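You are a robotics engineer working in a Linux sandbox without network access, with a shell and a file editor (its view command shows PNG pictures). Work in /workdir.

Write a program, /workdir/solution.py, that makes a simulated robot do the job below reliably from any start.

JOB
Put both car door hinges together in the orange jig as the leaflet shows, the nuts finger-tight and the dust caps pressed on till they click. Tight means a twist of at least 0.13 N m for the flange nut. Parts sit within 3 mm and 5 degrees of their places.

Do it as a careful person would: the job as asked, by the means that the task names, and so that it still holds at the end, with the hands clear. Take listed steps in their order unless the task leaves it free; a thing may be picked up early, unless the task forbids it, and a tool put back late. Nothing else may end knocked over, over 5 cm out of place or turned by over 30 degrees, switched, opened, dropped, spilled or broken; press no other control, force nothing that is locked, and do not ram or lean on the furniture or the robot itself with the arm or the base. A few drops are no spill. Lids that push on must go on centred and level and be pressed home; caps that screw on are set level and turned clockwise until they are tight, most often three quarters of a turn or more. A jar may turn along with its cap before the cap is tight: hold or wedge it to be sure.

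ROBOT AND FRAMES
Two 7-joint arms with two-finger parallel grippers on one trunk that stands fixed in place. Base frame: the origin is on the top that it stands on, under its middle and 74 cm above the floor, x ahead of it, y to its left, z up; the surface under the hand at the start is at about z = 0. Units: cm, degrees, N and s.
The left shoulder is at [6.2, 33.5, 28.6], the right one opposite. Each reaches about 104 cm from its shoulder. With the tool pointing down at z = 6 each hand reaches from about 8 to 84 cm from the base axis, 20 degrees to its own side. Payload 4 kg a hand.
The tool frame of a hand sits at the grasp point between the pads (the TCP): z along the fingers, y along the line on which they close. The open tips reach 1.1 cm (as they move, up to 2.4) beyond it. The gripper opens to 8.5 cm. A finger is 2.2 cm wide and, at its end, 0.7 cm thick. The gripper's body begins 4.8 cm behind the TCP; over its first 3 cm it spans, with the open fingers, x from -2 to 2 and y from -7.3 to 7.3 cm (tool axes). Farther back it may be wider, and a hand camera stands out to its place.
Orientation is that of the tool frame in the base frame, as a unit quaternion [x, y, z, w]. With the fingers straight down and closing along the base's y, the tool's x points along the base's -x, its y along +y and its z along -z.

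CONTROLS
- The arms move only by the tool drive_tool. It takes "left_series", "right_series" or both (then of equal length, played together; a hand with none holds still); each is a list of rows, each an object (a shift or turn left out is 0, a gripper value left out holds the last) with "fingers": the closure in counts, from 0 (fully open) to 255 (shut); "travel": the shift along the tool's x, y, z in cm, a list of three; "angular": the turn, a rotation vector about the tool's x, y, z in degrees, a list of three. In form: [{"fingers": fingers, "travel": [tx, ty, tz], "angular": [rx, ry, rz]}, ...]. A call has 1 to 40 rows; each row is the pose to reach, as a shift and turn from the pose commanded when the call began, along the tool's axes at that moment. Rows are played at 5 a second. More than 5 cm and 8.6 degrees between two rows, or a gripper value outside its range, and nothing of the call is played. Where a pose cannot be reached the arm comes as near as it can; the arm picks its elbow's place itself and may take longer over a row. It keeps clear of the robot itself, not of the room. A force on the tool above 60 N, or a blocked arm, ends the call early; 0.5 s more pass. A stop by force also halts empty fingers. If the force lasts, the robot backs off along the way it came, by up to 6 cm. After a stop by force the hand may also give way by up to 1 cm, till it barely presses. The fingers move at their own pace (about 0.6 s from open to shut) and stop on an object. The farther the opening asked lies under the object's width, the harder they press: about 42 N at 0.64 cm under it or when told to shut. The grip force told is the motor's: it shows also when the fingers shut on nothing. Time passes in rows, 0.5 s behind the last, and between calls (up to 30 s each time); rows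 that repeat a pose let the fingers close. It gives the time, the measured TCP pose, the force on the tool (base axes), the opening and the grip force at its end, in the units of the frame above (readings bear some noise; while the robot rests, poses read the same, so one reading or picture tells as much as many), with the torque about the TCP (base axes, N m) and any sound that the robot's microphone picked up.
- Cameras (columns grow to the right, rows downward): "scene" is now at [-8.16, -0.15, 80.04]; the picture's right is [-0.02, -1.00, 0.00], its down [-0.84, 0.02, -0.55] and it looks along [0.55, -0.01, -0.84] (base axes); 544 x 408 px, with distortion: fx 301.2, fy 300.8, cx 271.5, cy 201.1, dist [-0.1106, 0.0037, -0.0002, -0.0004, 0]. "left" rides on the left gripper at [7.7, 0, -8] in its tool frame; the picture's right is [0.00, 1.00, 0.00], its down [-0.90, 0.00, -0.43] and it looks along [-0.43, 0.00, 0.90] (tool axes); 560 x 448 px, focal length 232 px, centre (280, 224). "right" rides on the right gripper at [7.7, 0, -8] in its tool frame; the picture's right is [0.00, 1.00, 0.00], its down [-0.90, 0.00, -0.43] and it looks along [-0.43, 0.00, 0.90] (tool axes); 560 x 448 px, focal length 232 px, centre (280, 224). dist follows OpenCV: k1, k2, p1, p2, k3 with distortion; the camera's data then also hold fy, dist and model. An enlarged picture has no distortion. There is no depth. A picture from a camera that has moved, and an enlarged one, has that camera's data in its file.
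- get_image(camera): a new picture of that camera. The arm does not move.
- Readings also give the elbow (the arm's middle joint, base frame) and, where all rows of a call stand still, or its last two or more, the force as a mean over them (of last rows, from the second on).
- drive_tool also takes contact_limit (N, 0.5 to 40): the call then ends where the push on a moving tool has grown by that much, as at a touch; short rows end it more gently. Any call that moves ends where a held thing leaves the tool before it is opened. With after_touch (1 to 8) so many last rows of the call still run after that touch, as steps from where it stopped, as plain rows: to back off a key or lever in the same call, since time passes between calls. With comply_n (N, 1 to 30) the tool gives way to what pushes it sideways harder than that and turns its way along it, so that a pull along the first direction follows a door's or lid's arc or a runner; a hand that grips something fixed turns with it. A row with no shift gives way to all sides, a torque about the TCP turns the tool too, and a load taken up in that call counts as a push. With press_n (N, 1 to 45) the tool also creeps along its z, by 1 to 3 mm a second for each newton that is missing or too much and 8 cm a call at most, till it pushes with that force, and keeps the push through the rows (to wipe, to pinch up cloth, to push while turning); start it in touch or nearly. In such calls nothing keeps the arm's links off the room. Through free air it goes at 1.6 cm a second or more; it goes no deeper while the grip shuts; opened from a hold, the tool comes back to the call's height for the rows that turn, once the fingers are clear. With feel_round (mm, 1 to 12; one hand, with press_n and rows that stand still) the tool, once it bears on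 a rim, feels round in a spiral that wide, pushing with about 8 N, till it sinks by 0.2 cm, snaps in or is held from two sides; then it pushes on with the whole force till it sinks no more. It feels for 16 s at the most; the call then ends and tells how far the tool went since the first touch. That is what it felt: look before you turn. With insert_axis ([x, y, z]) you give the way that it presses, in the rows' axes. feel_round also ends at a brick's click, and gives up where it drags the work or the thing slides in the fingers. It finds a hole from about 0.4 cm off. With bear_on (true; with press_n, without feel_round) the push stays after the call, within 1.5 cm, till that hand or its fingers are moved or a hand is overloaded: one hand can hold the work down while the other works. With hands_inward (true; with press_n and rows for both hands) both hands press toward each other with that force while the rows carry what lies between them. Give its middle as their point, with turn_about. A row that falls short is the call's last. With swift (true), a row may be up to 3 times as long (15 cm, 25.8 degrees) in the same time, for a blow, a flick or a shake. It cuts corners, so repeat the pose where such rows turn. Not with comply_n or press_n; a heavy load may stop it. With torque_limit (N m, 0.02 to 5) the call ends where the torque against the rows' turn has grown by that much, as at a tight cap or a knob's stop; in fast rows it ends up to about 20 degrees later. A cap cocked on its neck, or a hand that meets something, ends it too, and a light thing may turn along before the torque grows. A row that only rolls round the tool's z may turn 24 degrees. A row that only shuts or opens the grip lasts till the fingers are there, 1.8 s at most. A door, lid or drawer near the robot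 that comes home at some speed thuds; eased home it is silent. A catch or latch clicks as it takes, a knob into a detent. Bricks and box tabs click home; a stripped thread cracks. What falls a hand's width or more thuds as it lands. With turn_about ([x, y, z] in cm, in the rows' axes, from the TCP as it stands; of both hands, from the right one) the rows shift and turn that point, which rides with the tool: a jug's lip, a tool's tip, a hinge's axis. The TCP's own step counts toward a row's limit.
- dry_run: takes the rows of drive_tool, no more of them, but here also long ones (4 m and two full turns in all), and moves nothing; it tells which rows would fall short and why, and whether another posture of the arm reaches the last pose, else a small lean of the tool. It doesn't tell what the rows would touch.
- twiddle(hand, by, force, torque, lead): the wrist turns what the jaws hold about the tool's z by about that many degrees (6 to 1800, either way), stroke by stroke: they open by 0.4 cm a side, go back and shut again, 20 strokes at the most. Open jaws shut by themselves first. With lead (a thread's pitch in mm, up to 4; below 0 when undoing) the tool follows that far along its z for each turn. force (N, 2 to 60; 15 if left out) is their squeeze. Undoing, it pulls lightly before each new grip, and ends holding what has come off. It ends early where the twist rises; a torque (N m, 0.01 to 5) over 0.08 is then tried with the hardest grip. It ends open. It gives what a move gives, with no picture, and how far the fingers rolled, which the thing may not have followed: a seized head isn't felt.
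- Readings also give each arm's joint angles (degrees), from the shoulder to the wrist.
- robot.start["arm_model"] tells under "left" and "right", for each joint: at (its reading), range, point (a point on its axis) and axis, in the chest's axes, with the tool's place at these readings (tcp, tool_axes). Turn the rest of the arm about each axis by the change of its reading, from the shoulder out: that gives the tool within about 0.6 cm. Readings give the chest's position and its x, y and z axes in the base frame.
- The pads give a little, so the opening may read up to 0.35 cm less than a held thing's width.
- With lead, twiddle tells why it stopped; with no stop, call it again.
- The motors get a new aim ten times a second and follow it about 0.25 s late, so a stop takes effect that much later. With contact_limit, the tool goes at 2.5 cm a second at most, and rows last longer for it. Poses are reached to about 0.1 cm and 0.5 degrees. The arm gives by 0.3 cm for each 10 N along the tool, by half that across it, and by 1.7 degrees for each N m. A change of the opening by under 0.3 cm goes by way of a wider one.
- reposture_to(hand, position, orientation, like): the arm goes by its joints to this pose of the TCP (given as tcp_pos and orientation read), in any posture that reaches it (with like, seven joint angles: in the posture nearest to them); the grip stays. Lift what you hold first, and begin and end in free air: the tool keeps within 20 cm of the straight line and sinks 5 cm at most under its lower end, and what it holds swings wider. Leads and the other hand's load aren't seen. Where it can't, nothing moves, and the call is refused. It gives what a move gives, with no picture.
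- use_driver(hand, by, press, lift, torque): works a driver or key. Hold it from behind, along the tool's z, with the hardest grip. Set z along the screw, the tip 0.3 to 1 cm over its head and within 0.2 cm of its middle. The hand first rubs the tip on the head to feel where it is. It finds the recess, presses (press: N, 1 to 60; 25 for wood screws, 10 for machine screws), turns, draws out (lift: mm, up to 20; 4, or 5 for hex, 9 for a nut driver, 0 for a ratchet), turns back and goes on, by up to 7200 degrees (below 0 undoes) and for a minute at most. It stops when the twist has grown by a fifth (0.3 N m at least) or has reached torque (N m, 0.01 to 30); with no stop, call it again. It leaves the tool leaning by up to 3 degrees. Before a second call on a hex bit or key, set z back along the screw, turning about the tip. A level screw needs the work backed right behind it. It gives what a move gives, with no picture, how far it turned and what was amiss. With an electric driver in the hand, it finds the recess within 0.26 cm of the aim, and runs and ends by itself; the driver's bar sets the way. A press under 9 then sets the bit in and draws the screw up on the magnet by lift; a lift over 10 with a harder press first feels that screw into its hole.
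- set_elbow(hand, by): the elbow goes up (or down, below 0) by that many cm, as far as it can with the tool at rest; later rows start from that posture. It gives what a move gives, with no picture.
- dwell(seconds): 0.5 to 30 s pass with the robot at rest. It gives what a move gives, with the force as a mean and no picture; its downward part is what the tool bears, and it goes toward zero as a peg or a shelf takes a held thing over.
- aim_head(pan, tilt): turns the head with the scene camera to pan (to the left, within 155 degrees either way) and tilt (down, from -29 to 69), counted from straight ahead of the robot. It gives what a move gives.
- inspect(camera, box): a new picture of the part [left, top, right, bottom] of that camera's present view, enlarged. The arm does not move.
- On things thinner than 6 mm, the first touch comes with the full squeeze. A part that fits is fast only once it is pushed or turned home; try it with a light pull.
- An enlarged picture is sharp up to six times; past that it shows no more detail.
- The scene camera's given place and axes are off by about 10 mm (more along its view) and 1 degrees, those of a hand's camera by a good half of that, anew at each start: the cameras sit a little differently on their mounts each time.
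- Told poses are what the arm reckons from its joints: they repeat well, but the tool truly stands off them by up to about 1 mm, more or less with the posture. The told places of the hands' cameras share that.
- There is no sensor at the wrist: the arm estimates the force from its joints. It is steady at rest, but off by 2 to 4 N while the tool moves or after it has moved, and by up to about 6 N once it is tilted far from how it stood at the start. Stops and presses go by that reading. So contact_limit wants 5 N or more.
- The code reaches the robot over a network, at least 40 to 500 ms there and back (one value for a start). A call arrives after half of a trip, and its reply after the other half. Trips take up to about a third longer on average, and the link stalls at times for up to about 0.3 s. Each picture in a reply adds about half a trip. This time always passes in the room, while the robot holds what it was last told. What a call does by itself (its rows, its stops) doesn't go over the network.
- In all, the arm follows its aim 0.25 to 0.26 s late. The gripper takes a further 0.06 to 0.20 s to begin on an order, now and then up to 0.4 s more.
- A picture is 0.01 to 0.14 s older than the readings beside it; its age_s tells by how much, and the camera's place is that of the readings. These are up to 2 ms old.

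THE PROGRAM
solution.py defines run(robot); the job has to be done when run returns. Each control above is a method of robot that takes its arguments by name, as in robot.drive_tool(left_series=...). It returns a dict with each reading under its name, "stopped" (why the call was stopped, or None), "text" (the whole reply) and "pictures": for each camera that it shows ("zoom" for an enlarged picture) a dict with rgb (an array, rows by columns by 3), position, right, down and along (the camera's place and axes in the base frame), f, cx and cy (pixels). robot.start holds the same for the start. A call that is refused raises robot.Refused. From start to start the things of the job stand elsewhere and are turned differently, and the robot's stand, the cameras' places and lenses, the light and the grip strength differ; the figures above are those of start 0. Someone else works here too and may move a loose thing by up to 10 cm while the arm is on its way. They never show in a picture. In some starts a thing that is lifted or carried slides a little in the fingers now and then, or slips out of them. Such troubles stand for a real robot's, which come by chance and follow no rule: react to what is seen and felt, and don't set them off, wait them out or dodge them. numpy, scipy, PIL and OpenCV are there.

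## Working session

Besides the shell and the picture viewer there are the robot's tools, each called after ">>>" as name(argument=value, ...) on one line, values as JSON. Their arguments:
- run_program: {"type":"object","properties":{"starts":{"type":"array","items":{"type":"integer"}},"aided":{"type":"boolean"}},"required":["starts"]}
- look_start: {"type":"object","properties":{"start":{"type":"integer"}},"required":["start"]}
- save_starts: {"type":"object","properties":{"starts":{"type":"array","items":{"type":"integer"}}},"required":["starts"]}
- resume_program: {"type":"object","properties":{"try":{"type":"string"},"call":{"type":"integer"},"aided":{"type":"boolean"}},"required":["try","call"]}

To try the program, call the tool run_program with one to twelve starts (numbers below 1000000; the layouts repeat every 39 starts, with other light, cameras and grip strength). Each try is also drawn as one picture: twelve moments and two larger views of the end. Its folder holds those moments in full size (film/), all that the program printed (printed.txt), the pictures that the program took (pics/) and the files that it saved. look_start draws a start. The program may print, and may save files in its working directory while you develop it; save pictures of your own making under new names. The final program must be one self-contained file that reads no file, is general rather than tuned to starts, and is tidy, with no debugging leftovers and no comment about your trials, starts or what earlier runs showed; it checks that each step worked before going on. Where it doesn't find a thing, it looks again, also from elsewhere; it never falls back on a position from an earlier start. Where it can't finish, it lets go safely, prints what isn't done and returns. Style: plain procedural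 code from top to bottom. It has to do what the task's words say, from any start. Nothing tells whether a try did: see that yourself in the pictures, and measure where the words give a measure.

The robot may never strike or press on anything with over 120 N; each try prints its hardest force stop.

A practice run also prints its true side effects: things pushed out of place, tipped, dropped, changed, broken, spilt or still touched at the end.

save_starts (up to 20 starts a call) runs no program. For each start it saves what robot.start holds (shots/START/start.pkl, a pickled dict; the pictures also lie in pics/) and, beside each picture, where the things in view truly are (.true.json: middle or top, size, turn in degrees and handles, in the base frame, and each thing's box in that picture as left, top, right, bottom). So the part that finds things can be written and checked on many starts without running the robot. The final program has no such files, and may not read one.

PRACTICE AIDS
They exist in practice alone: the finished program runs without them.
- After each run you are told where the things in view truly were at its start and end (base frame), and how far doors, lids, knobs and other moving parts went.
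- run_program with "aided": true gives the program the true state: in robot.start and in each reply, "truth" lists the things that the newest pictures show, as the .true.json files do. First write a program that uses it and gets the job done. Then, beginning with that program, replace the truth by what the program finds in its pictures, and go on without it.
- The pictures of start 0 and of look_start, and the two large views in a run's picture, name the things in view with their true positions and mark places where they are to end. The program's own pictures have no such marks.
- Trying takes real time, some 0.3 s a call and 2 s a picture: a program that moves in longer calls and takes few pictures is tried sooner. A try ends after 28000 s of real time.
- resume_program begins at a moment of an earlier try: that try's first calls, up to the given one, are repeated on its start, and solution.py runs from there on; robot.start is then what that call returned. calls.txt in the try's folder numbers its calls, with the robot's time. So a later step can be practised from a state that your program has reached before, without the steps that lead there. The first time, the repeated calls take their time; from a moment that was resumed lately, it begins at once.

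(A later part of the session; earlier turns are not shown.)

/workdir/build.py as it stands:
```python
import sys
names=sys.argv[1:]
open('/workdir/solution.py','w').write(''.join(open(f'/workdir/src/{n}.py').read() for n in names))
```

>>> run_program(starts=[280,281,284,286], aided=true)

```text
start 280: the program ran to its end; ended at 4524 s after 1895 calls; force stops 3, the hardest at 75 N; side effects: pressed on the robot itself with the arm or base; picture: runs/028_start280/film.png
truly, at the start (base frame, cm): body leaf middle [33.0, -18.5, 2.2], turned -113.0 degrees; blue dotted door leaf middle [41.2, 6.0, 2.0], turned -151.0 degrees; flanged bush middle [36.4, 35.6, 2.0], turned 102.0 degrees; flanged bush middle [37.5, 30.3, 2.0], turned 102.0 degrees; body leaf middle [8.4, -19.1, 2.2], turned -109.0 degrees; yellow dotted door leaf middle [23.4, -19.2, 2.0], turned -131.0 degrees; flanged bush middle [22.9, -33.7, 2.0], turned 108.0 degrees; flanged bush middle [24.6, -38.9, 2.0], turned 108.0 degrees; flange nut middle [21.8, 44.2, 0.5], turned -146.0 degrees; dust cap middle [37.5, 18.1, 0.8], turned -128.0 degrees; flange nut middle [19.2, 0.5, 0.5], turned 7.0 degrees; dust cap middle [37.2, -34.9, 0.8], turned -127.0 degrees; leaflet middle [60.7, 2.0, 13.3], turned -94.0 degrees; peg board middle [39.6, 33.5, 1.1], turned -78.0 degrees; peg board middle [26.3, -35.5, 1.1], turned -72.0 degrees
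truly, at the end (base frame, cm): body leaf middle [29.5, 5.0, 4.4], turned -90.0 degrees; blue dotted door leaf middle [27.3, 6.5, 5.6], turned -89.0 degrees; flanged bush middle [28.8, -5.0, 3.7], turned 57.0 degrees; flanged bush middle [28.8, -5.0, 4.9], turned -39.0 degrees; body leaf middle [29.4, -5.0, 4.4], turned -90.0 degrees; yellow dotted door leaf middle [27.3, -6.4, 5.6], turned -89.0 degrees; flange nut middle [28.8, 5.0, 5.9], turned -77.0 degrees; dust cap middle [37.4, -22.0, 1.2], turned 121.0 degrees; flange nut middle [28.8, -5.0, 5.9], turned 87.0 degrees; dust cap middle [15.0, -6.2, 0.8], turned -88.0 degrees
t the tool; the commanded pose is now the measured one.
1422 Trying anew: the nut is not where it was.
1644 Trying anew: stopped in row 1 (right hand): the held thing left the tool; the commanded pose is now the measured one.
1871 Trying anew: DROP nut at jig [-5.  3.].
2760 Trying anew: there was no way to grasp the nut.
2788 Trying anew: the nut is not where it was.
3062 Trying anew: DROP nut at jig [3. 4.].
3170 Trying anew: there was no way to grasp the nut.
3261 Trying anew: there was no way to grasp the nut.
3568 Trying anew: DROP nut at jig [-5.  0.].
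3598 Trying anew: DROP nut at jig [ 6. -0.].
3645 Trying anew: stopped in row 20 (right hand): the held thing left the tool; the commanded pose is now the measured one.
3753 Trying anew: DROP nut at jig [-5. -4.].
3896 Trying anew: the nut has left the fingers.
4272 Trying anew: DROP cap at jig [-10.   9.].
4344 Trying anew: the right arm fell short.
4347 Trying anew: stopped in row 6 (left hand): the force on the tool passed its limit at 71 N (the readings are from after the stop) (hand on the other arm); the commanded pose is now the measured one.
4350 Trying anew: stopped in row 5 (right hand): the arm was blocked (hand on the other arm); the commanded pose is now the measured one.
4352 Trying anew: stopped in row 4 (left hand): the force on the tool passed its limit at 75 N (the readings are from after the stop) (hand on the other arm); the commanded pose is now the measured one.
4354 Trying anew: stopped in row 4 (left hand): the force on the tool passed its limit at 62 N (the readings are from after the stop) (hand on the other arm); the commanded pose is now the measured one.
4356 Trying anew: the right arm fell short.
4358 Trying anew: stopped in row 4 (right hand): the arm was blocked (hand on the other arm); the commanded pose is now the measured one.
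4360 Trying anew: the right arm fell short.
4362 Trying anew: the right arm fell short.
4364 Trying anew: stopped in row 4 (right hand): the arm was blocked (hand on the other arm); the commanded pose is now the measured one.
4371 Trying anew: stopped in row 7 (left hand): the arm was blocked (forearm on the other arm); the commanded pose is now the measured one.
4378 Trying anew: stopped in row 7 (right hand): the arm was blocked (hand on the other arm); the commanded pose is now the measured one.
4518 Trying anew: DROP cap at jig [-3.  4.].
4519 Stopped: the cap could not be fitted. Not done: left dust cap, right dust cap
end 4523.9 real 5878

start 281: the program ran to its end; ended at 3894 s after 1779 calls; force stops 0; side effects: none; picture: runs/028_start281/film.png
truly, at the start (base frame, cm): body leaf middle [45.4, 32.9, 2.2], turned -157.0 degrees; blue dotted door leaf middle [41.2, -6.0, 2.0], turned 160.0 degrees; flanged bush middle [18.7, 28.4, 2.0], turned 73.0 degrees; flanged bush middle [17.2, 23.2, 2.0], turned 73.0 degrees; body leaf middle [15.0, -5.5, 2.2], turned 128.0 degrees; yellow dotted door leaf middle [44.6, -21.8, 2.0], turned 154.0 degrees; flanged bush middle [29.7, -36.9, 2.0], turned 113.0 degrees; flanged bush middle [31.8, -41.9, 2.0], turned 113.0 degrees; flange nut middle [18.4, 5.5, 0.5], turned -11.0 degrees; dust cap middle [10.0, 3.8, 0.8], turned 113.0 degrees; flange nut middle [26.6, -22.7, 0.5], turned 149.0 degrees; dust cap middle [22.5, -34.0, 0.8], turned -13.0 degrees; leaflet middle [65.0, -4.9, 13.3], turned -94.0 degrees; peg board middle [33.2, -38.3, 1.1], turned -67.0 degrees; peg board middle [20.6, 25.0, 1.1], turned -107.0 degrees
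truly, at the end (base frame, cm): body leaf middle [29.4, -10.0, 4.4], turned -90.0 degrees; blue dotted door leaf middle [27.2, 1.5, 5.6], turned -89.0 degrees; flanged bush middle [28.8, -10.0, 4.9], turned 123.0 degrees; body leaf middle [29.5, 0.0, 4.4], turned -90.0 degrees; yellow dotted door leaf middle [27.2, -11.4, 5.6], turned -90.0 degrees; flanged bush middle [28.8, 0.0, 4.9], turned 150.0 degrees; flange nut middle [29.8, 3.0, 4.4], turned 115.0 degrees; dust cap middle [10.0, 3.8, 0.8], turned 113.0 degrees; flange nut middle [28.8, 0.0, 5.9], turned 86.0 degrees; dust cap middle [22.5, -34.0, 0.8], turned -13.0 degrees
223 Trying anew: DROP bush at jig [-0. -0.].
365 Trying anew: the fingers closed to 0.0 cm on the bush.
396 Trying anew: DROP bush at jig [1. 1.].
498 Trying anew: there was no way to grasp the bush.
652 Trying anew: there was no way to grasp the bush.
824 Trying anew: DROP bush at jig [10. -3.].
956 Trying anew: DROP bush at jig [-7. -0.].
1058 Trying anew: there was no way to grasp the bush.
1188 Trying anew: DROP nut at jig [-6.  5.].
1290 Trying anew: DROP nut at jig [-4. -2.].
1690 Trying anew: DROP nut at jig [-12.   9.].
2050 Trying anew: the nut is not where it was.
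2175 Trying anew: the nut is not where it was.
2369 Trying anew: no nut was found.
2561 Trying anew: the nut is not where it was.
2685 Trying anew: the nut is not where it was.
2923 Trying anew: the fingers closed to 0.0 cm on the nut.
2974 Trying anew: the fingers closed to 0.0 cm on the nut.
3010 Trying anew: the fingers closed to 0.0 cm on the nut.
3058 Trying anew: the fingers closed to 0.0 cm on the nut.
3158 Trying anew: the nut is not where it was.
3248 Trying anew: the nut is not where it was.
3448 Trying anew: the nut is not where it was.
3671 Trying anew: the nut is not where it was.
3871 Trying anew: no nut was found.
3871 Stopped: the nut could not be fitted. Not done: right flange nut, left dust cap, right dust cap
end 3893.8 real 5150

start 284: the program ran to its end; ended at 1263 s after 645 calls; force stops 0; side effects: none; picture: runs/028_start284/film.png
truly, at the start (base frame, cm): body leaf middle [8.3, -9.7, 2.2], turned -122.0 degrees; blue dotted door leaf middle [42.6, -15.4, 2.0], turned 95.0 degrees; flanged bush middle [20.9, 15.7, 2.0], turned 121.0 degrees; flanged bush middle [23.7, 11.0, 2.0], turned 121.0 degrees; body leaf middle [35.5, -52.0, 2.2], turned 31.0 degrees; yellow dotted door leaf middle [33.2, -29.8, 2.0], turned -121.0 degrees; flanged bush middle [17.3, -34.3, 2.0], turned 104.0 degrees; flanged bush middle [18.6, -39.5, 2.0], turned 104.0 degrees; flange nut middle [40.6, -7.9, 0.5], turned 143.0 degrees; dust cap middle [31.1, 31.9, 0.8], turned -101.0 degrees; flange nut middle [28.3, -49.7, 0.5], turned 137.0 degrees; dust cap middle [39.7, -22.3, 0.8], turned 36.0 degrees; leaflet middle [62.3, -8.5, 13.3], turned -95.0 degrees; peg board middle [24.6, 14.7, 1.1], turned -59.0 degrees; peg board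 middle [20.6, -36.2, 1.1], turned -76.0 degrees
truly, at the end (base frame, cm): body leaf middle [29.4, -5.0, 4.4], turned -90.0 degrees; blue dotted door leaf middle [27.2, -3.6, 5.6], turned -90.0 degrees; flanged bush middle [28.7, -5.0, 3.7], turned -153.0 degrees; flanged bush middle [28.8, -15.0, 3.7], turned 98.0 degrees; body leaf middle [29.4, -15.0, 4.4], turned -90.0 degrees; yellow dotted door leaf middle [27.2, -16.5, 5.6], turned -90.0 degrees; flanged bush middle [25.6, -8.0, 1.5], turned 123.0 degrees; flanged bush middle [39.5, 18.7, 0.5], turned -80.0 degrees; flange nut middle [40.6, -7.9, 0.5], turned 143.0 degrees; dust cap middle [31.1, 31.9, 0.8], turned -101.0 degrees; flange nut middle [28.3, -49.7, 0.5], turned 137.0 degrees; dust cap middle [39.7, -22.3, 0.8], turned 36.0 degrees; peg board middle [24.6, 14.8, 1.1], turned -59.0 degrees; leaflet middle [62.3, -8.5, 13.3], turned -95.0 degrees
190 Trying anew: DROP bush at jig [-3. -4.].
350 Trying anew: DROP bush at jig [3. 6.].
952 Trying anew: the fingers closed to 0.0 cm on the bush.
1010 Trying anew: DROP bush at jig [5. 1.].
1227 Trying anew: the right arm has no clear way.
1230 Trying anew: the left arm has no clear way.
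1232 Trying anew: the left arm has no clear way.
1236 Trying anew: the right arm has no clear way.
1239 Trying anew: the left arm has no clear way.
1242 Trying anew: the right arm has no clear way.
1245 Trying anew: the left arm has no clear way.
1248 Trying anew: the right arm has no clear way.
1252 Trying anew: the left arm has no clear way.
1255 Trying anew: the right arm has no clear way.
1258 Trying anew: the left arm has no clear way.
1261 Trying anew: the right arm has no clear way.
1261 Stopped: the bush could not be fitted. Not done: left upper bush, right upper bush, left flange nut, right flange nut, left dust cap, right dust cap
end 1262.8 real 1623

start 286: the program ran to its end; ended at 5618 s after 2440 calls; force stops 0; side effects: none; picture: runs/028_start286/film.png
truly, at the start (base frame, cm): body leaf middle [43.2, 20.5, 2.2], turned 102.0 degrees; blue dotted door leaf middle [14.7, 20.8, 2.0], turned -53.0 degrees; flanged bush middle [18.4, 39.0, 2.0], turned 108.0 degrees; body leaf middle [12.4, -8.9, 2.2], turned -46.0 degrees; yellow dotted door leaf middle [48.3, -18.3, 2.0], turned 131.0 degrees; flanged bush middle [25.6, -15.5, 2.0], turned 65.0 degrees; flanged bush middle [23.3, -20.4, 2.0], turned 65.0 degrees; flange nut middle [36.9, 22.4, 0.5], turned 157.0 degrees; dust cap middle [41.5, 6.7, 0.8], turned 53.0 degrees; flange nut middle [40.5, -4.3, 0.5], turned 4.0 degrees; dust cap middle [40.2, -28.0, 0.8], turned 166.0 degrees; peg board middle [20.1, 42.4, 1.1], turned -72.0 degrees; leaflet middle [61.3, 15.2, 13.3], turned -85.0 degrees; peg board middle [26.9, -19.1, 1.1], turned -115.0 degrees
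truly, at the end (base frame, cm): body leaf middle [29.4, 15.0, 4.4], turned -90.0 degrees; blue dotted door leaf middle [27.2, 16.5, 5.6], turned -89.0 degrees; flanged bush middle [28.8, 5.0, 4.9], turned 49.0 degrees; body leaf middle [29.5, 5.0, 4.4], turned -90.0 degrees; yellow dotted door leaf middle [27.3, 3.6, 5.6], turned -90.0 degrees; flanged bush middle [28.8, 15.0, 4.9], turned -134.0 degrees; flange nut middle [28.8, 15.0, 5.9], turned -107.0 degrees; dust cap middle [41.5, 6.7, 0.8], turned 53.0 degrees; flange nut middle [29.9, 17.9, 4.3], turned 180.0 degrees; dust cap middle [40.2, -28.0, 0.8], turned 166.0 degrees
167 Trying anew: DROP bush at jig [-2. -2.].
256 Trying anew: DROP bush at jig [-3. -3.].
543 Trying anew: DROP bush at jig [ 3. -3.].
805 Trying anew: DROP bush at jig [-1. -4.].
881 Trying anew: DROP nut at jig [12.  2.].
911 Trying anew: DROP nut at jig [-11.   2.].
1362 Trying anew: the nut is not where it was.
1508 Trying anew: DROP nut at jig [6. 5.].
1739 Trying anew: the nut is not where it was.
2407 Trying anew: no nut was found.
2466 Trying anew: the nut is not where it was.
2516 Trying anew: the nut is not where it was.
2721 Trying anew: no nut was found.
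2793 Trying anew: the nut is not where it was.
2953 Trying anew: the nut is not where it was.
3318 Trying anew: there was no way to grasp the nut.
3645 Trying anew: there was no way to grasp the nut.
3988 Trying anew: there was no way to grasp the nut.
4331 Trying anew: there was no way to grasp the nut.
4658 Trying anew: there was no way to grasp the nut.
4967 Trying anew: there was no way to grasp the nut.
5282 Trying anew: there was no way to grasp the nut.
5596 Trying anew: there was no way to grasp the nut.
5596 Stopped: the nut could not be fitted. Not done: right flange nut, left dust cap, right dust cap
end 5618.3 real 8177
```

```bash
cd /workdir; ls; cat mk.sh; wc -l src/*.py; cat lg.sh
```

```text
__pycache__
build.py
calib0.py
col.py
dev.py
fitdims.py
fitdims2.py
fitdims3.py
fitdims4.py
jigs.pkl
kin.py
lg.sh
lib0.py
lib1.py
mk.sh
mkexp.py
mont.py
pics
runs
shm.py
shots
solution.py
src
src_v1
src_v2
src_v3
src_v4
src_v5
st.py
start0
t.py
t0.py
t_256.py
t_c.py
t_cov.py
t_fit.py
t_flip.py
t_h.py
t_jig.py
t_mc.py
t_near.py
t_one.py
t_plan.py
t_r.py
t_real.py
t_scan.py
t_seq.py
t_sh.py
t_shade.py
t_st.py
t_st2.py
t_tum.py
t_view.py
tri.py
wall.py
#!/bin/bash
cd /workdir && python3 build.py a_base b_forms c_vision d_find e_arm f_setup g_scan h_plan i_do "$@" && python3 -c "import ast;ast.parse(open('/workdir/solution.py').read())" && wc -l solution.py
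   135 src/a_base.py
    77 src/b_forms.py
   211 src/c_vision.py
    51 src/d_find.py
   356 src/e_arm.py
    86 src/f_setup.py
   369 src/g_scan.py
   266 src/h_plan.py
   424 src/i_do.py
    38 src/x_collect.py
    79 src/x_dev.py
    31 src/x_drop.py
    31 src/x_exp.py
     2 src/x_n.py
    29 src/x_track.py
  2185 total
#!/bin/bash
grep -n "INSTALL\|>>\|plan \|held \|fitted\|lower ->\|studied\|STOP\|dry" runs/$1*/log.txt | sed 's/J \[[^]]*\]//' | cut -c1-${2:-170}
```

```bash
cd /workdir; cat src/a_base.py src/e_arm.py
```

```text
from functools import lru_cache

import cv2
import numpy as np
from scipy import ndimage
from scipy.optimize import least_squares
from scipy.spatial import ConvexHull
from scipy.spatial.transform import Rotation


# ---------------------------------------------------------------- poses (4 x 4 matrices; cm and degrees)

def shift(x=0.0, y=0.0, z=0.0):
    pose = np.eye(4)
    pose[:3, 3] = x, y, z
    return pose


def turn(x=0.0, y=0.0, z=0.0):
    pose = np.eye(4)
    pose[:3, :3] = cv2.Rodrigues(np.radians([float(x), float(y), float(z)]))[0]
    return pose


def nudge(six):
    return shift(*six[:3]) @ turn(*six[3:])


def inv(pose):
    back = np.eye(4)
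    back[:3, :3] = pose[:3, :3].T
    back[:3, 3] = -pose[:3, :3].T @ pose[:3, 3]
    return back


def carry(pose, points):
    return np.asarray(points, float) @ pose[:3, :3].T + pose[:3, 3]


def rotvec(pose):
    return Rotation.from_matrix(pose[:3, :3]).as_rotvec(degrees=True)


def heading(pose):
    return np.degrees(np.arctan2(pose[1, 0], pose[0, 0]))


def lean(pose):
    return np.degrees(np.arccos(np.clip(pose[2, 2], -1, 1)))


def aslant(pose):
    return 1 < lean(pose) < 179


def wrap(angle, period=360.0):
    return (angle + period / 2) % period - period / 2


def norm(vector):
    return np.linalg.norm(vector, axis=-1)


# ---------------------------------------------------------------- shapes: convex solids and lines on them

def solid(points):
    """A convex solid as its face planes and its edges (two ends and the two face normals)."""
    points = np.asarray(points, float)
    hull = ConvexHull(points)
    edges = []
    for i, others in enumerate(hull.neighbors):
        for j in others[others > i]:
            if hull.equations[i, :3] @ hull.equations[j, :3] < 0.9999:
                a, b = np.intersect1d(hull.simplices[i], hull.simplices[j])
                edges.append([points[a], points[b], hull.equations[i, :3], hull.equations[j, :3]])
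    return np.unique(hull.equations.round(4), axis=0), np.array(edges)


def line_loop(points, normal):
    """A closed line on a surface that faces along normal: a marking or the rim of a hole."""
    points = np.asarray(points, float)
    return None, np.array([[a, b, normal, normal] for a, b in zip(points, np.roll(points, -1, axis=0))], float)


def circle(radius, x=0.0, y=0.0, sides=24):
    angles = np.arange(sides) * 2 * np.pi / sides
    return [(x + radius * np.cos(a), y + radius * np.sin(a)) for a in angles]


def ring(radius, z, x=0.0, y=0.0, up=1):
    return line_loop([(u, v, z) for u, v in circle(radius, x, y)], (0, 0, up))


def prism(outline, z0, z1):
    return solid([(x, y, z) for x, y in outline for z in (z0, z1)])


def box(x0, x1, y0, y1, z0, z1):
    return prism([(x0, y0), (x1, y0), (x1, y1), (x0, y1)], z0, z1)


def lathe(*profile, x=0.0, y=0.0):
    return solid([(u, v, z) for radius, z in profile for u, v in circle(radius, x, y)])


def shape(pieces, step=0.15):
    """Joins pieces into a shape with points sampled along all of its edges."""
    rows = []
    for planes, edges in pieces:
        for a, b, n1, n2 in edges:
            count = max(1, int(round(norm(b - a) / step)))
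            crisp = planes is None or n1 @ n2 < 0.8
            rows += [[*(a + (b - a) * (k + 0.5) / count), *((b - a) / norm(b - a)), *n1, *n2, crisp] for k in range(count)]
    rows = np.array(rows)
    corners = [np.unique(edges[:, :2].reshape(-1, 3), axis=0) for planes, edges in pieces if planes is not None]
    return dict(points=rows[:, :3], along=rows[:, 3:6], n1=rows[:, 6:9], n2=rows[:, 9:12], crisp=rows[:, 12] > 0, step=step,
                solids=[planes for planes, _ in pieces if planes is not None], corners=corners, hull=np.concatenate(corners),
                balls=np.array([[*points.mean(0), norm(points - points.mean(0)).max()] for points in corners]))


def hidden(form, points, eye, swell=-0.02):
    """Tells which of the points the shape hides from the eye, all in the shape's frame."""
    blocked = np.zeros(len(points), bool)
    sights, centres = points - eye, form['balls'][:, :3] - eye
    along = np.clip(sights @ centres.T / norm(sights)[:, None], 0, norm(sights)[:, None])
    passed = norm(centres) ** 2 - 2 * along * (sights @ centres.T) / norm(sights)[:, None] + along ** 2
    for k in np.flatnonzero((passed < (form['balls'][:, 3] + 2 * abs(swell)) ** 2).any(0)):
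        planes = form['solids'][k]
        depth = swell - planes[:, :3] @ points.T - planes[:, 3:]
        rate = -planes[:, :3] @ sights.T
        at = depth / np.where(np.abs(rate) < 1e-9, 1e-9, rate)
        enter = np.where(rate <= -1e-9, at, 0).max(0)
        leave = np.where(rate > -1e-9, at, 1).min(0)
        blocked |= np.maximum(enter, 0) < np.minimum(leave, 1)
    return blocked


# ---------------------------------------------------------------- what the arms can reach, and how clear they stay

HANDS = dict(left=1, right=-1)
UPPER_ARM, FOREARM, WRIST = 42.1, 31.45, 30.95
DOWN = turn(x=180)
CAMERA = np.array([7.7, 0, -8])
BERTH = dict(leaflet=1.2, post=0.6, base=0.5, wall=7.0)


def shoulder(hand):
    return np.array([6.0, 33.0 * HANDS[hand], 28.6])


def posture(hand, poses):
    """The seven joint angles that reach each tool pose with the elbow up, all counted the same way round."""
    out = poses[:, :3, 3] - WRIST * poses[:, :3, 2] - shoulder(hand)
    azimuth = np.arctan2(out[:, 1], out[:, 0])
    bend = np.arccos(np.clip((norm(out) ** 2 - UPPER_ARM ** 2 - FOREARM ** 2) / (2 * UPPER_ARM * FOREARM), -1, 1))
    pitch = np.arctan2(norm(out[:, :2]), out[:, 2]) - np.arctan2(FOREARM * np.sin(bend), UPPER_ARM + FOREARM * np.cos(bend))
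    rest = Rotation.from_euler('ZY', np.c_[azimuth, pitch + bend]).inv().as_matrix() @ (poses[:, :3, :3] * [-1, -1, 1])
    return np.degrees(np.c_[azimuth, pitch, 0 * bend, bend, np.arctan2(rest[:, 1, 2], rest[:, 0, 2]),
                            np.arccos(np.clip(rest[:, 2, 2], -1, 1)), np.arctan2(rest[:, 2, 1], -rest[:, 2, 0])])


def spare(hand, poses):
    """How many degrees each joint has left at each pose, up to limits somewhat short of its ends."""
    angles = posture(hand, poses)
    return np.minimum(angles - [-125, -45, -1, 18, -120, 12, -162], [125, 110, 1, 141, 120, 111, 162] - angles)


def strain(hand, poses):
    """How near the joints come to their limits at each pose: 0 when at ease, infinite when out of reach."""
    left = spare(hand, poses)
    return np.where(left.min(1) < 0, np.inf, (np.maximum(0, 1 - left / [50, 20, 0.1, 12, 60, 15, 60]) ** 2).sum(1))


def columns(things):
    """Each solid of the things, as its bounds and its planes.

    The space beneath it counts in, but not under a tumbled leaf; a thing marked as bare lacks that space and some of its berth."""
    found = []
    for thing in things:
        if thing.get('built') is not thing['pose']:
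            berth, thing['built'], thing['columns'] = max(0, BERTH.get(thing['kind'], 0) - 0.45 * ('bare' in thing)), thing['pose'], []
            for corners in FORMS[thing['kind']]['corners']:
                corners = carry(thing['pose'], corners)
                if 'bare' not in thing and not (thing['kind'] in LEAVES and aslant(thing['pose'])):
                    corners = np.r_[corners, corners * [1, 1, 0] - [0, 0, 50]]
                planes = np.unique(ConvexHull(corners).equations.round(4), axis=0) - [0, 0, 0, berth]
                thing['columns'].append((corners.min(0) - berth, corners.max(0) + berth, planes))
        found += thing['columns']
    return found


@lru_cache(None)
def hand_balls(gap):
    """The gripper and the wrist as balls (x, y, z, radius) in the tool frame."""
    housing, body, *fingers = gripper(gap)
    tips = shape(fingers[0:2] + fingers[3:5], 0.35)['points']
    rest = shape([housing, body, fingers[2], fingers[5]], 1.2)['points']
    return np.r_[np.c_[tips, np.zeros(len(tips))], np.c_[rest, np.full(len(rest), 0.2)], [(0, 0, z, 4.8) for z in range(-17, -34, -4)]]


def load(job):
    """The hand with the part of a job in it, or with none, as balls."""
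    if job is None:
        return hand_balls(8.5)
    points = carry(job['hold'], FORMS[job['part']['kind']]['points'][::5])
    return np.r_[hand_balls(job['gap']), np.c_[points, np.zeros(len(points))]]


def gaps(points, radii, things, most):
    """How far each row of balls stays from the things and the table (at most this much)."""
    count, radii, points = len(points), np.tile(radii, len(points)), points.reshape(-1, 3)
    least = np.minimum(points[:, 2] - radii, most)
    lows, highs = points.T - radii - most, points.T + radii + most
    span = lows.min(1), highs.max(1)
    for low, high, planes in columns(things):
        if (low < span[1]).all() and (high > span[0]).all():
            close = np.flatnonzero((lows[2] < high[2]) & (lows[0] < high[0]) & (highs[0] > low[0]) & (lows[1] < high[1]) & (highs[1] > low[1]))
            least[close] = np.minimum(least[close], (points[close] @ planes[:, :3].T + planes[:, 3]).max(1) - radii[close])
    return least.reshape(count, -1).min(1)


def clearance(poses, balls, things, most):
    """For each tool pose, how far the balls that ride with it stay from the things and the table."""
    return gaps(balls[:, :3] @ poses[:, :3, :3].transpose(0, 2, 1) + poses[:, None, :3, 3], balls[:, 3], things, most)


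def room(hand, poses, balls, things, most=1.0):
    """The clearance, with the forearm taken into account."""
    azimuth, pitch = np.radians(posture(hand, poses)[:, :2]).T
    elbow = shoulder(hand) + UPPER_ARM * np.c_[np.sin(pitch) * np.cos(azimuth), np.sin(pitch) * np.sin(azimuth), np.cos(pitch)]
    forearm = np.linspace(poses[:, :3, 3] - WRIST * poses[:, :3, 2], elbow, 7, axis=1)
    return np.minimum(clearance(poses, balls, things, most), gaps(forearm, np.full(7, 6.0), things, most))


def polar(hand, pose):
    """A tool pose as the arm sees it: the wrist's azimuth and distance, the TCP's height, the tool's tilt (two) and roll."""
    out = pose[:3, 3] - WRIST * pose[:3, 2] - shoulder(hand)
    azimuth = np.degrees(np.arctan2(out[1], out[0]))
    seen = turn(z=-azimuth) @ pose
    tilt = np.array([seen[1, 2], -seen[0, 2]]) * (180 - lean(seen)) / (norm(seen[:2, 2]) + 1e-9)
    return np.array([azimuth, norm(out[:2]), pose[2, 3], *tilt, heading(DOWN @ turn(*-tilt) @ seen)])


def from_polar(hand, six):
    pose = shift(*shoulder(hand)) @ turn(z=six[0]) @ shift(six[1]) @ turn(*six[3:5]) @ DOWN @ turn(z=six[5]) @ shift(z=WRIST)
    pose[2, 3] = six[2]
    return pose


def effort(hand, start, goal):
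    """About how many seconds the way between two tool poses takes."""
    change = polar(hand, goal) - polar(hand, start)
    return max(norm(goal[:3, 3] - start[:3, 3]) / 20, norm([change[0] - change[5], *change[3:5]]) / 40)


def route(hand, start, goal, balls, things):
    """The lowest clear way within reach from one tool pose up, across and down to another, or None.

    Where need be, the arm draws in or reaches out while it goes up and down."""
    ends = np.array([polar(hand, start), polar(hand, goal)])
    count = 2 * int(5.5 * effort(hand, start, goal)) + 3
    least = min(-3, spare(hand, np.array([start, goal]))[:, [3, 5]].min() - 1)
    tall, low = ([thing for thing in things if (thing['kind'] in BERTH) == high] for high in (True, False))
    margin = 0.8 * room(hand, np.array([start, goal]), balls, tall, 1.5).min()
    floor = 0.02 if margin > 0 else 1.25 * margin - 0.1
    for out in (0, -8, 6, -18):
        for height in (0, 9, 11, 13, 16, 20, 25, 31, 37):
            vias = [six + (0, out, height - six[2], 0, 0, 0) if six[2] < height else six for six in ends]
            across = np.array([from_polar(hand, six) for six in np.linspace(*vias, count)])
            legs = np.array([from_polar(hand, six) for six in np.linspace(ends, vias, 8).reshape(-1, 6)])
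            if spare(hand, across)[:, [3, 5]].min() > least and room(hand, across, balls, low, 1.3).min() > 1.2 \
                    and room(hand, across, balls, tall, 1.3).min() > max(margin, 0) and (out == 0 or room(hand, legs, balls, things).min() > floor):
                return [*across[::2], goal]
    return None


# ---------------------------------------------------------------- moving

def command(cell, control, **arguments):
    """Calls a control of the robot, keeps its readings and listens for a click."""
    cell['told'] = getattr(cell['robot'], control)(**arguments)
    cell['clicked'] |= 'heard: snap' in cell['told']['text']
    return cell['told']


def reading(cell, hand, name):
    return cell['told'][f'{hand}_{name}']


def tool(cell, hand):
    pose = shift(*reading(cell, hand, 'tcp_pos'))
    pose[:3, :3] = Rotation.from_quat(reading(cell, hand, 'orientation')).as_matrix()
    return pose


def counts(gap):
    return int(round(np.interp(gap, [0, 0.76, 1.12, 1.8, 3.2, 4.52, 5.84, 7.24, 8.5], [255, 230, 220, 200, 160, 120, 80, 40, 0])))


def row(base, pose):
    change = inv(base) @ pose
    return dict(travel=change[:3, 3].round(4).tolist(), angular=rotvec(change).round(3).tolist())


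def steps_along(start, poses, step, swing):
    """Poses from start through the given ones, no more than step cm and swing degrees apart."""
    steps = []
    for pose in poses:
        move, spin = pose[:3, 3] - start[:3, 3], rotvec(inv(start) @ pose)
        count = int(np.ceil(max(norm(move) / step, norm(spin) / swing) - 0.02))
        steps += [shift(*move * k / count) @ start @ turn(*spin * k / count) for k in range(1, count + 1)]
        start = pose
    return steps


def glide(cell, hand, poses, step=4.7, swing=8.2, gap=None, rest=2, **options):
    """Moves the tool through the poses and tells why it stopped early, or None.

    Rows count from the place last commanded, round which the readings scatter; that place is kept as the hand's aim."""
    base = tool(cell, hand)
    if norm(cell['aim'][hand] - base[:3, 3]) < 0.17:
        base[:3, 3] = 0.6 * cell['aim'][hand] + 0.4 * base[:3, 3]
    steps = steps_along(base, poses, step, swing) + [poses[-1]] * rest
    fingers = {} if gap is None else dict(fingers=counts(gap))
    while steps:
        rows = [row(base, pose) | fingers for pose in steps[:40]]
        rows = rows[:next((k for k, one in enumerate(rows) if norm(one['angular']) > 170), 40)]
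        if command(cell, 'drive_tool', **{hand + '_series': rows}, **options)['stopped']:
            cell['aim'][hand] = tool(cell, hand)[:3, 3]
            return cell['told']['stopped']
        base, steps = steps[len(rows) - 1], steps[len(rows):]
        cell['aim'][hand] = base[:3, 3]
    return None


def move(cell, hand, poses, **options):
    """Like glide, but the tool has to get there."""
    stop = glide(cell, hand, poses, **options)
    miss = inv(poses[-1]) @ tool(cell, hand)
    if stop or norm(miss[:3, 3]) > 1.0 or norm(rotvec(miss)) > 3:
        raise RuntimeError(stop or f'the {hand} arm fell short')


def grip(cell, hand, gap):
    command(cell, 'drive_tool', **{hand + '_series': [dict(fingers=counts(gap))]})
    return reading(cell, hand, 'finger_gap')


def in_reach(cell, hand, poses):
    """Asks the robot whether the arm, from its present posture, follows these poses."""
    rows, last = [], np.zeros(3)
    for k in np.unique(np.linspace(0, len(poses) - 1, 38).round().astype(int)):
        rows.append(row(tool(cell, hand), poses[k]))
        spin = np.array(rows[-1]['angular'])
        last = min(spin, spin * (1 - 360 / (norm(spin) + 1e-9)), key=lambda way: norm(way - last))
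        rows[-1]['angular'] = last.tolist()
    try:
        return 'fall short' not in cell['robot'].dry_run(**{hand + '_series': rows})['text']
    except cell['robot'].Refused:
        return False


def parked(hand):
    return from_polar(hand, [-7 * HANDS[hand], 30, 62, 0, -45, 0])


def park(cell, hand):
    """Puts an arm high up on its own side, with the elbow up and the joints mid-range."""
    like = posture(hand, parked(hand)[None])[0] * np.where(np.arange(7) % 2, 1, HANDS[hand]) * [-1, 1, 1, 1, 1, 1, 1]
    way = route(hand, tool(cell, hand), parked(hand), load(cell['held']), cell['things']) if 'jig' in cell else None
    if way and in_reach(cell, hand, way):
        glide(cell, hand, way, rest=0)
    elif tool(cell, hand)[2, 3] < 42:
        glide(cell, hand, [shift(z=42 - tool(cell, hand)[2, 3]) @ tool(cell, hand)], rest=0)
    if np.abs(reading(cell, hand, 'joint angles') - like).max() > 30 and tool(cell, hand)[2, 3] > 33:
        try:
            command(cell, 'reposture_to', hand=hand, position=parked(hand)[:3, 3].tolist(), like=like.tolist(),
                    orientation=Rotation.from_matrix(parked(hand)[:3, :3]).as_quat().tolist())
        except cell['robot'].Refused:
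            glide(cell, hand, [parked(hand)], rest=0)
    if cell['working'] == hand:
        cell['working'] = None


def take_turn(cell, hand):
    """One arm works at a time; the other is parked."""
    if cell['working'] not in (hand, None):
        park(cell, cell['working'])
    cell['working'] = hand


def travel(cell, hand, goal, **options):
    """Takes a hand by a clear way to a tool pose; where there is none from its present posture, by way of its parking place."""
    take_turn(cell, hand)
    for last in (False, True):
        way = route(hand, tool(cell, hand), goal, load(cell['held']), cell['things'])
        if way and in_reach(cell, hand, way):
            return move(cell, hand, way, rest=3, **options)
        if last:
            raise RuntimeError(f'the {hand} arm has no clear way')
        park(cell, hand)
        cell['working'] = hand


def rise(cell, hand, height, **options):
    return glide(cell, hand, [shift(z=height) @ tool(cell, hand)], **options)


def above(pose, height):
    """A tool pose drawn back by so much, as nearly upward as it can be without moving along the closing line."""
    up = (0, 0, 1) - pose[2, 1] * pose[:3, 1]
    return shift(*height * up / norm(up)) @ pose


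def lower(cell, hand, pose, limit=8):
    """Goes down to a tool pose, slowly at the end, unless it touches something; tells how far above the pose it ends."""
    close = [above(pose, 1.2)] if tool(cell, hand)[2, 3] > pose[2, 3] + 1.5 else []
    steps = steps_along(tool(cell, hand), close, 0.5, 3)
    glide(cell, hand, steps + steps_along((steps or [tool(cell, hand)])[-1], [pose], 0.2, 3), contact_limit=limit)
    return tool(cell, hand)[2, 3] - pose[2, 3]


# ---------------------------------------------------------------- looking

def link(start, end, radius):
    """A stout rod between two points."""
    side = np.linalg.svd([np.subtract(end, start)])[2][1:]
    return solid([point + np.array(offset) @ side for point in (start, end) for offset in circle(radius, sides=8)])


def robot_covers(cell):
    """The robot's own parts as they stand, for telling what they hide in a picture."""
    covers = [(FORMS[thing['kind']], thing['pose'], 0.8) for thing in cell['things'] if thing['kind'] in ('post', 'base')]
    for hand in HANDS:
        pose, elbow = tool(cell, hand), np.array(reading(cell, hand, 'elbow'), float)
        wrist, palm = carry(pose, [(0, 0, -WRIST), (0, 0, -15)])
        covers += [(shape(gripper(reading(cell, hand, 'finger_gap'))[1:], 9), pose, 0.12),
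                   (shape([link(shoulder(hand), elbow, 6.5), link(elbow, wrist, 6), link(wrist, palm, 5)], 99), np.eye(4), 0)]
    return covers


def snap(cell, hand, point, span):
    """A view from the hand's camera, enlarged to about span cm round the point."""
    camera = tool(cell, hand) @ cell['mount'][hand] @ cell['trim'][hand]
    local = carry(inv(camera), point)
    half = np.array([1, 0.8]) * np.clip(116 * span / local[2], 50, 280)
    middle = np.clip([280, 224] + 232 * local[:2] / local[2], half, [560, 448] - half)
    corners = np.r_[np.ceil(middle - half), np.floor(middle + half)].astype(int).tolist()
    view = view_of(cell['robot'].inspect(camera=hand, box=corners)['pictures']['zoom'])
    return view | dict(hand=hand, told=view['pose'], pose=view['pose'] @ cell['trim'][hand], covers=robot_covers(cell))


def leanings(tilts, first=0):
    """The tool pointing down, and tilted by these angles to eight sides, in twelve rolls from the first."""
    leans = [np.eye(4)] + [turn(*carry(turn(z=way), (tilt, 0, 0))) for tilt in tilts for way in range(0, 360, 45)]
    return np.array([tilt @ turn(z=first + roll) @ DOWN for tilt in leans for roll in range(0, 360, 30)])


def aim_at(cell, point, distance, hands, like=None, shun=()):
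    """Brings the camera of one of the hands to that distance over the point; tells which hand, or None.

    like is a tool pose that the hand should be near; shun are camera places that have been tried already."""
    sight = carry(turn(y=-12), (0, 0, 1))
    poses = leanings((15, 30, 45), 0 if like is None else heading(like))
    eyes = point - distance * poses[:, :3, :3] @ sight
    poses[:, :3, 3] = eyes - poses[:, :3, :3] @ CAMERA
    slant = np.degrees(np.arccos((eyes[:, 2] - point[2]) / distance))
    options = []
    for hand in hands:
        costs = 3 * strain(hand, poses) + (slant / 16) ** 2 + 8 * (1 + poses[:, 2, 2]) + 2 * (hand != cell['working'])
        for eye in shun:
            costs += 12 * np.maximum(0, 1 - norm(eyes - eye) / (0.55 * distance))
        options += [(costs[k] + 0.5 * effort(hand, tool(cell, hand) if like is None else like, poses[k]), hand, k)
                    for k in np.flatnonzero(np.isfinite(costs))]
    tall = [thing for thing in cell['things'] if thing['kind'] in BERTH]
    tries = 0
    for _, hand, k in sorted(options):
        if any(hidden(FORMS[thing['kind']], carry(inv(thing['pose']), [point]), carry(inv(thing['pose']), eyes[k]), 1.0)[0] for thing in tall) \
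                or room(hand, poses[k:k + 1], hand_balls(8.5), cell['things'], 2)[0] < 1.5:
            continue
        take_turn(cell, hand)
        way = route(hand, tool(cell, hand), poses[k], hand_balls(8.5), cell['things'])
        if way and in_reach(cell, hand, way):
            move(cell, hand, way, gap=8.5, rest=3)
            return hand
        tries += 1
        if tries == 3:
            park(cell, hand)
        if tries == 8:
            break
    return None
```

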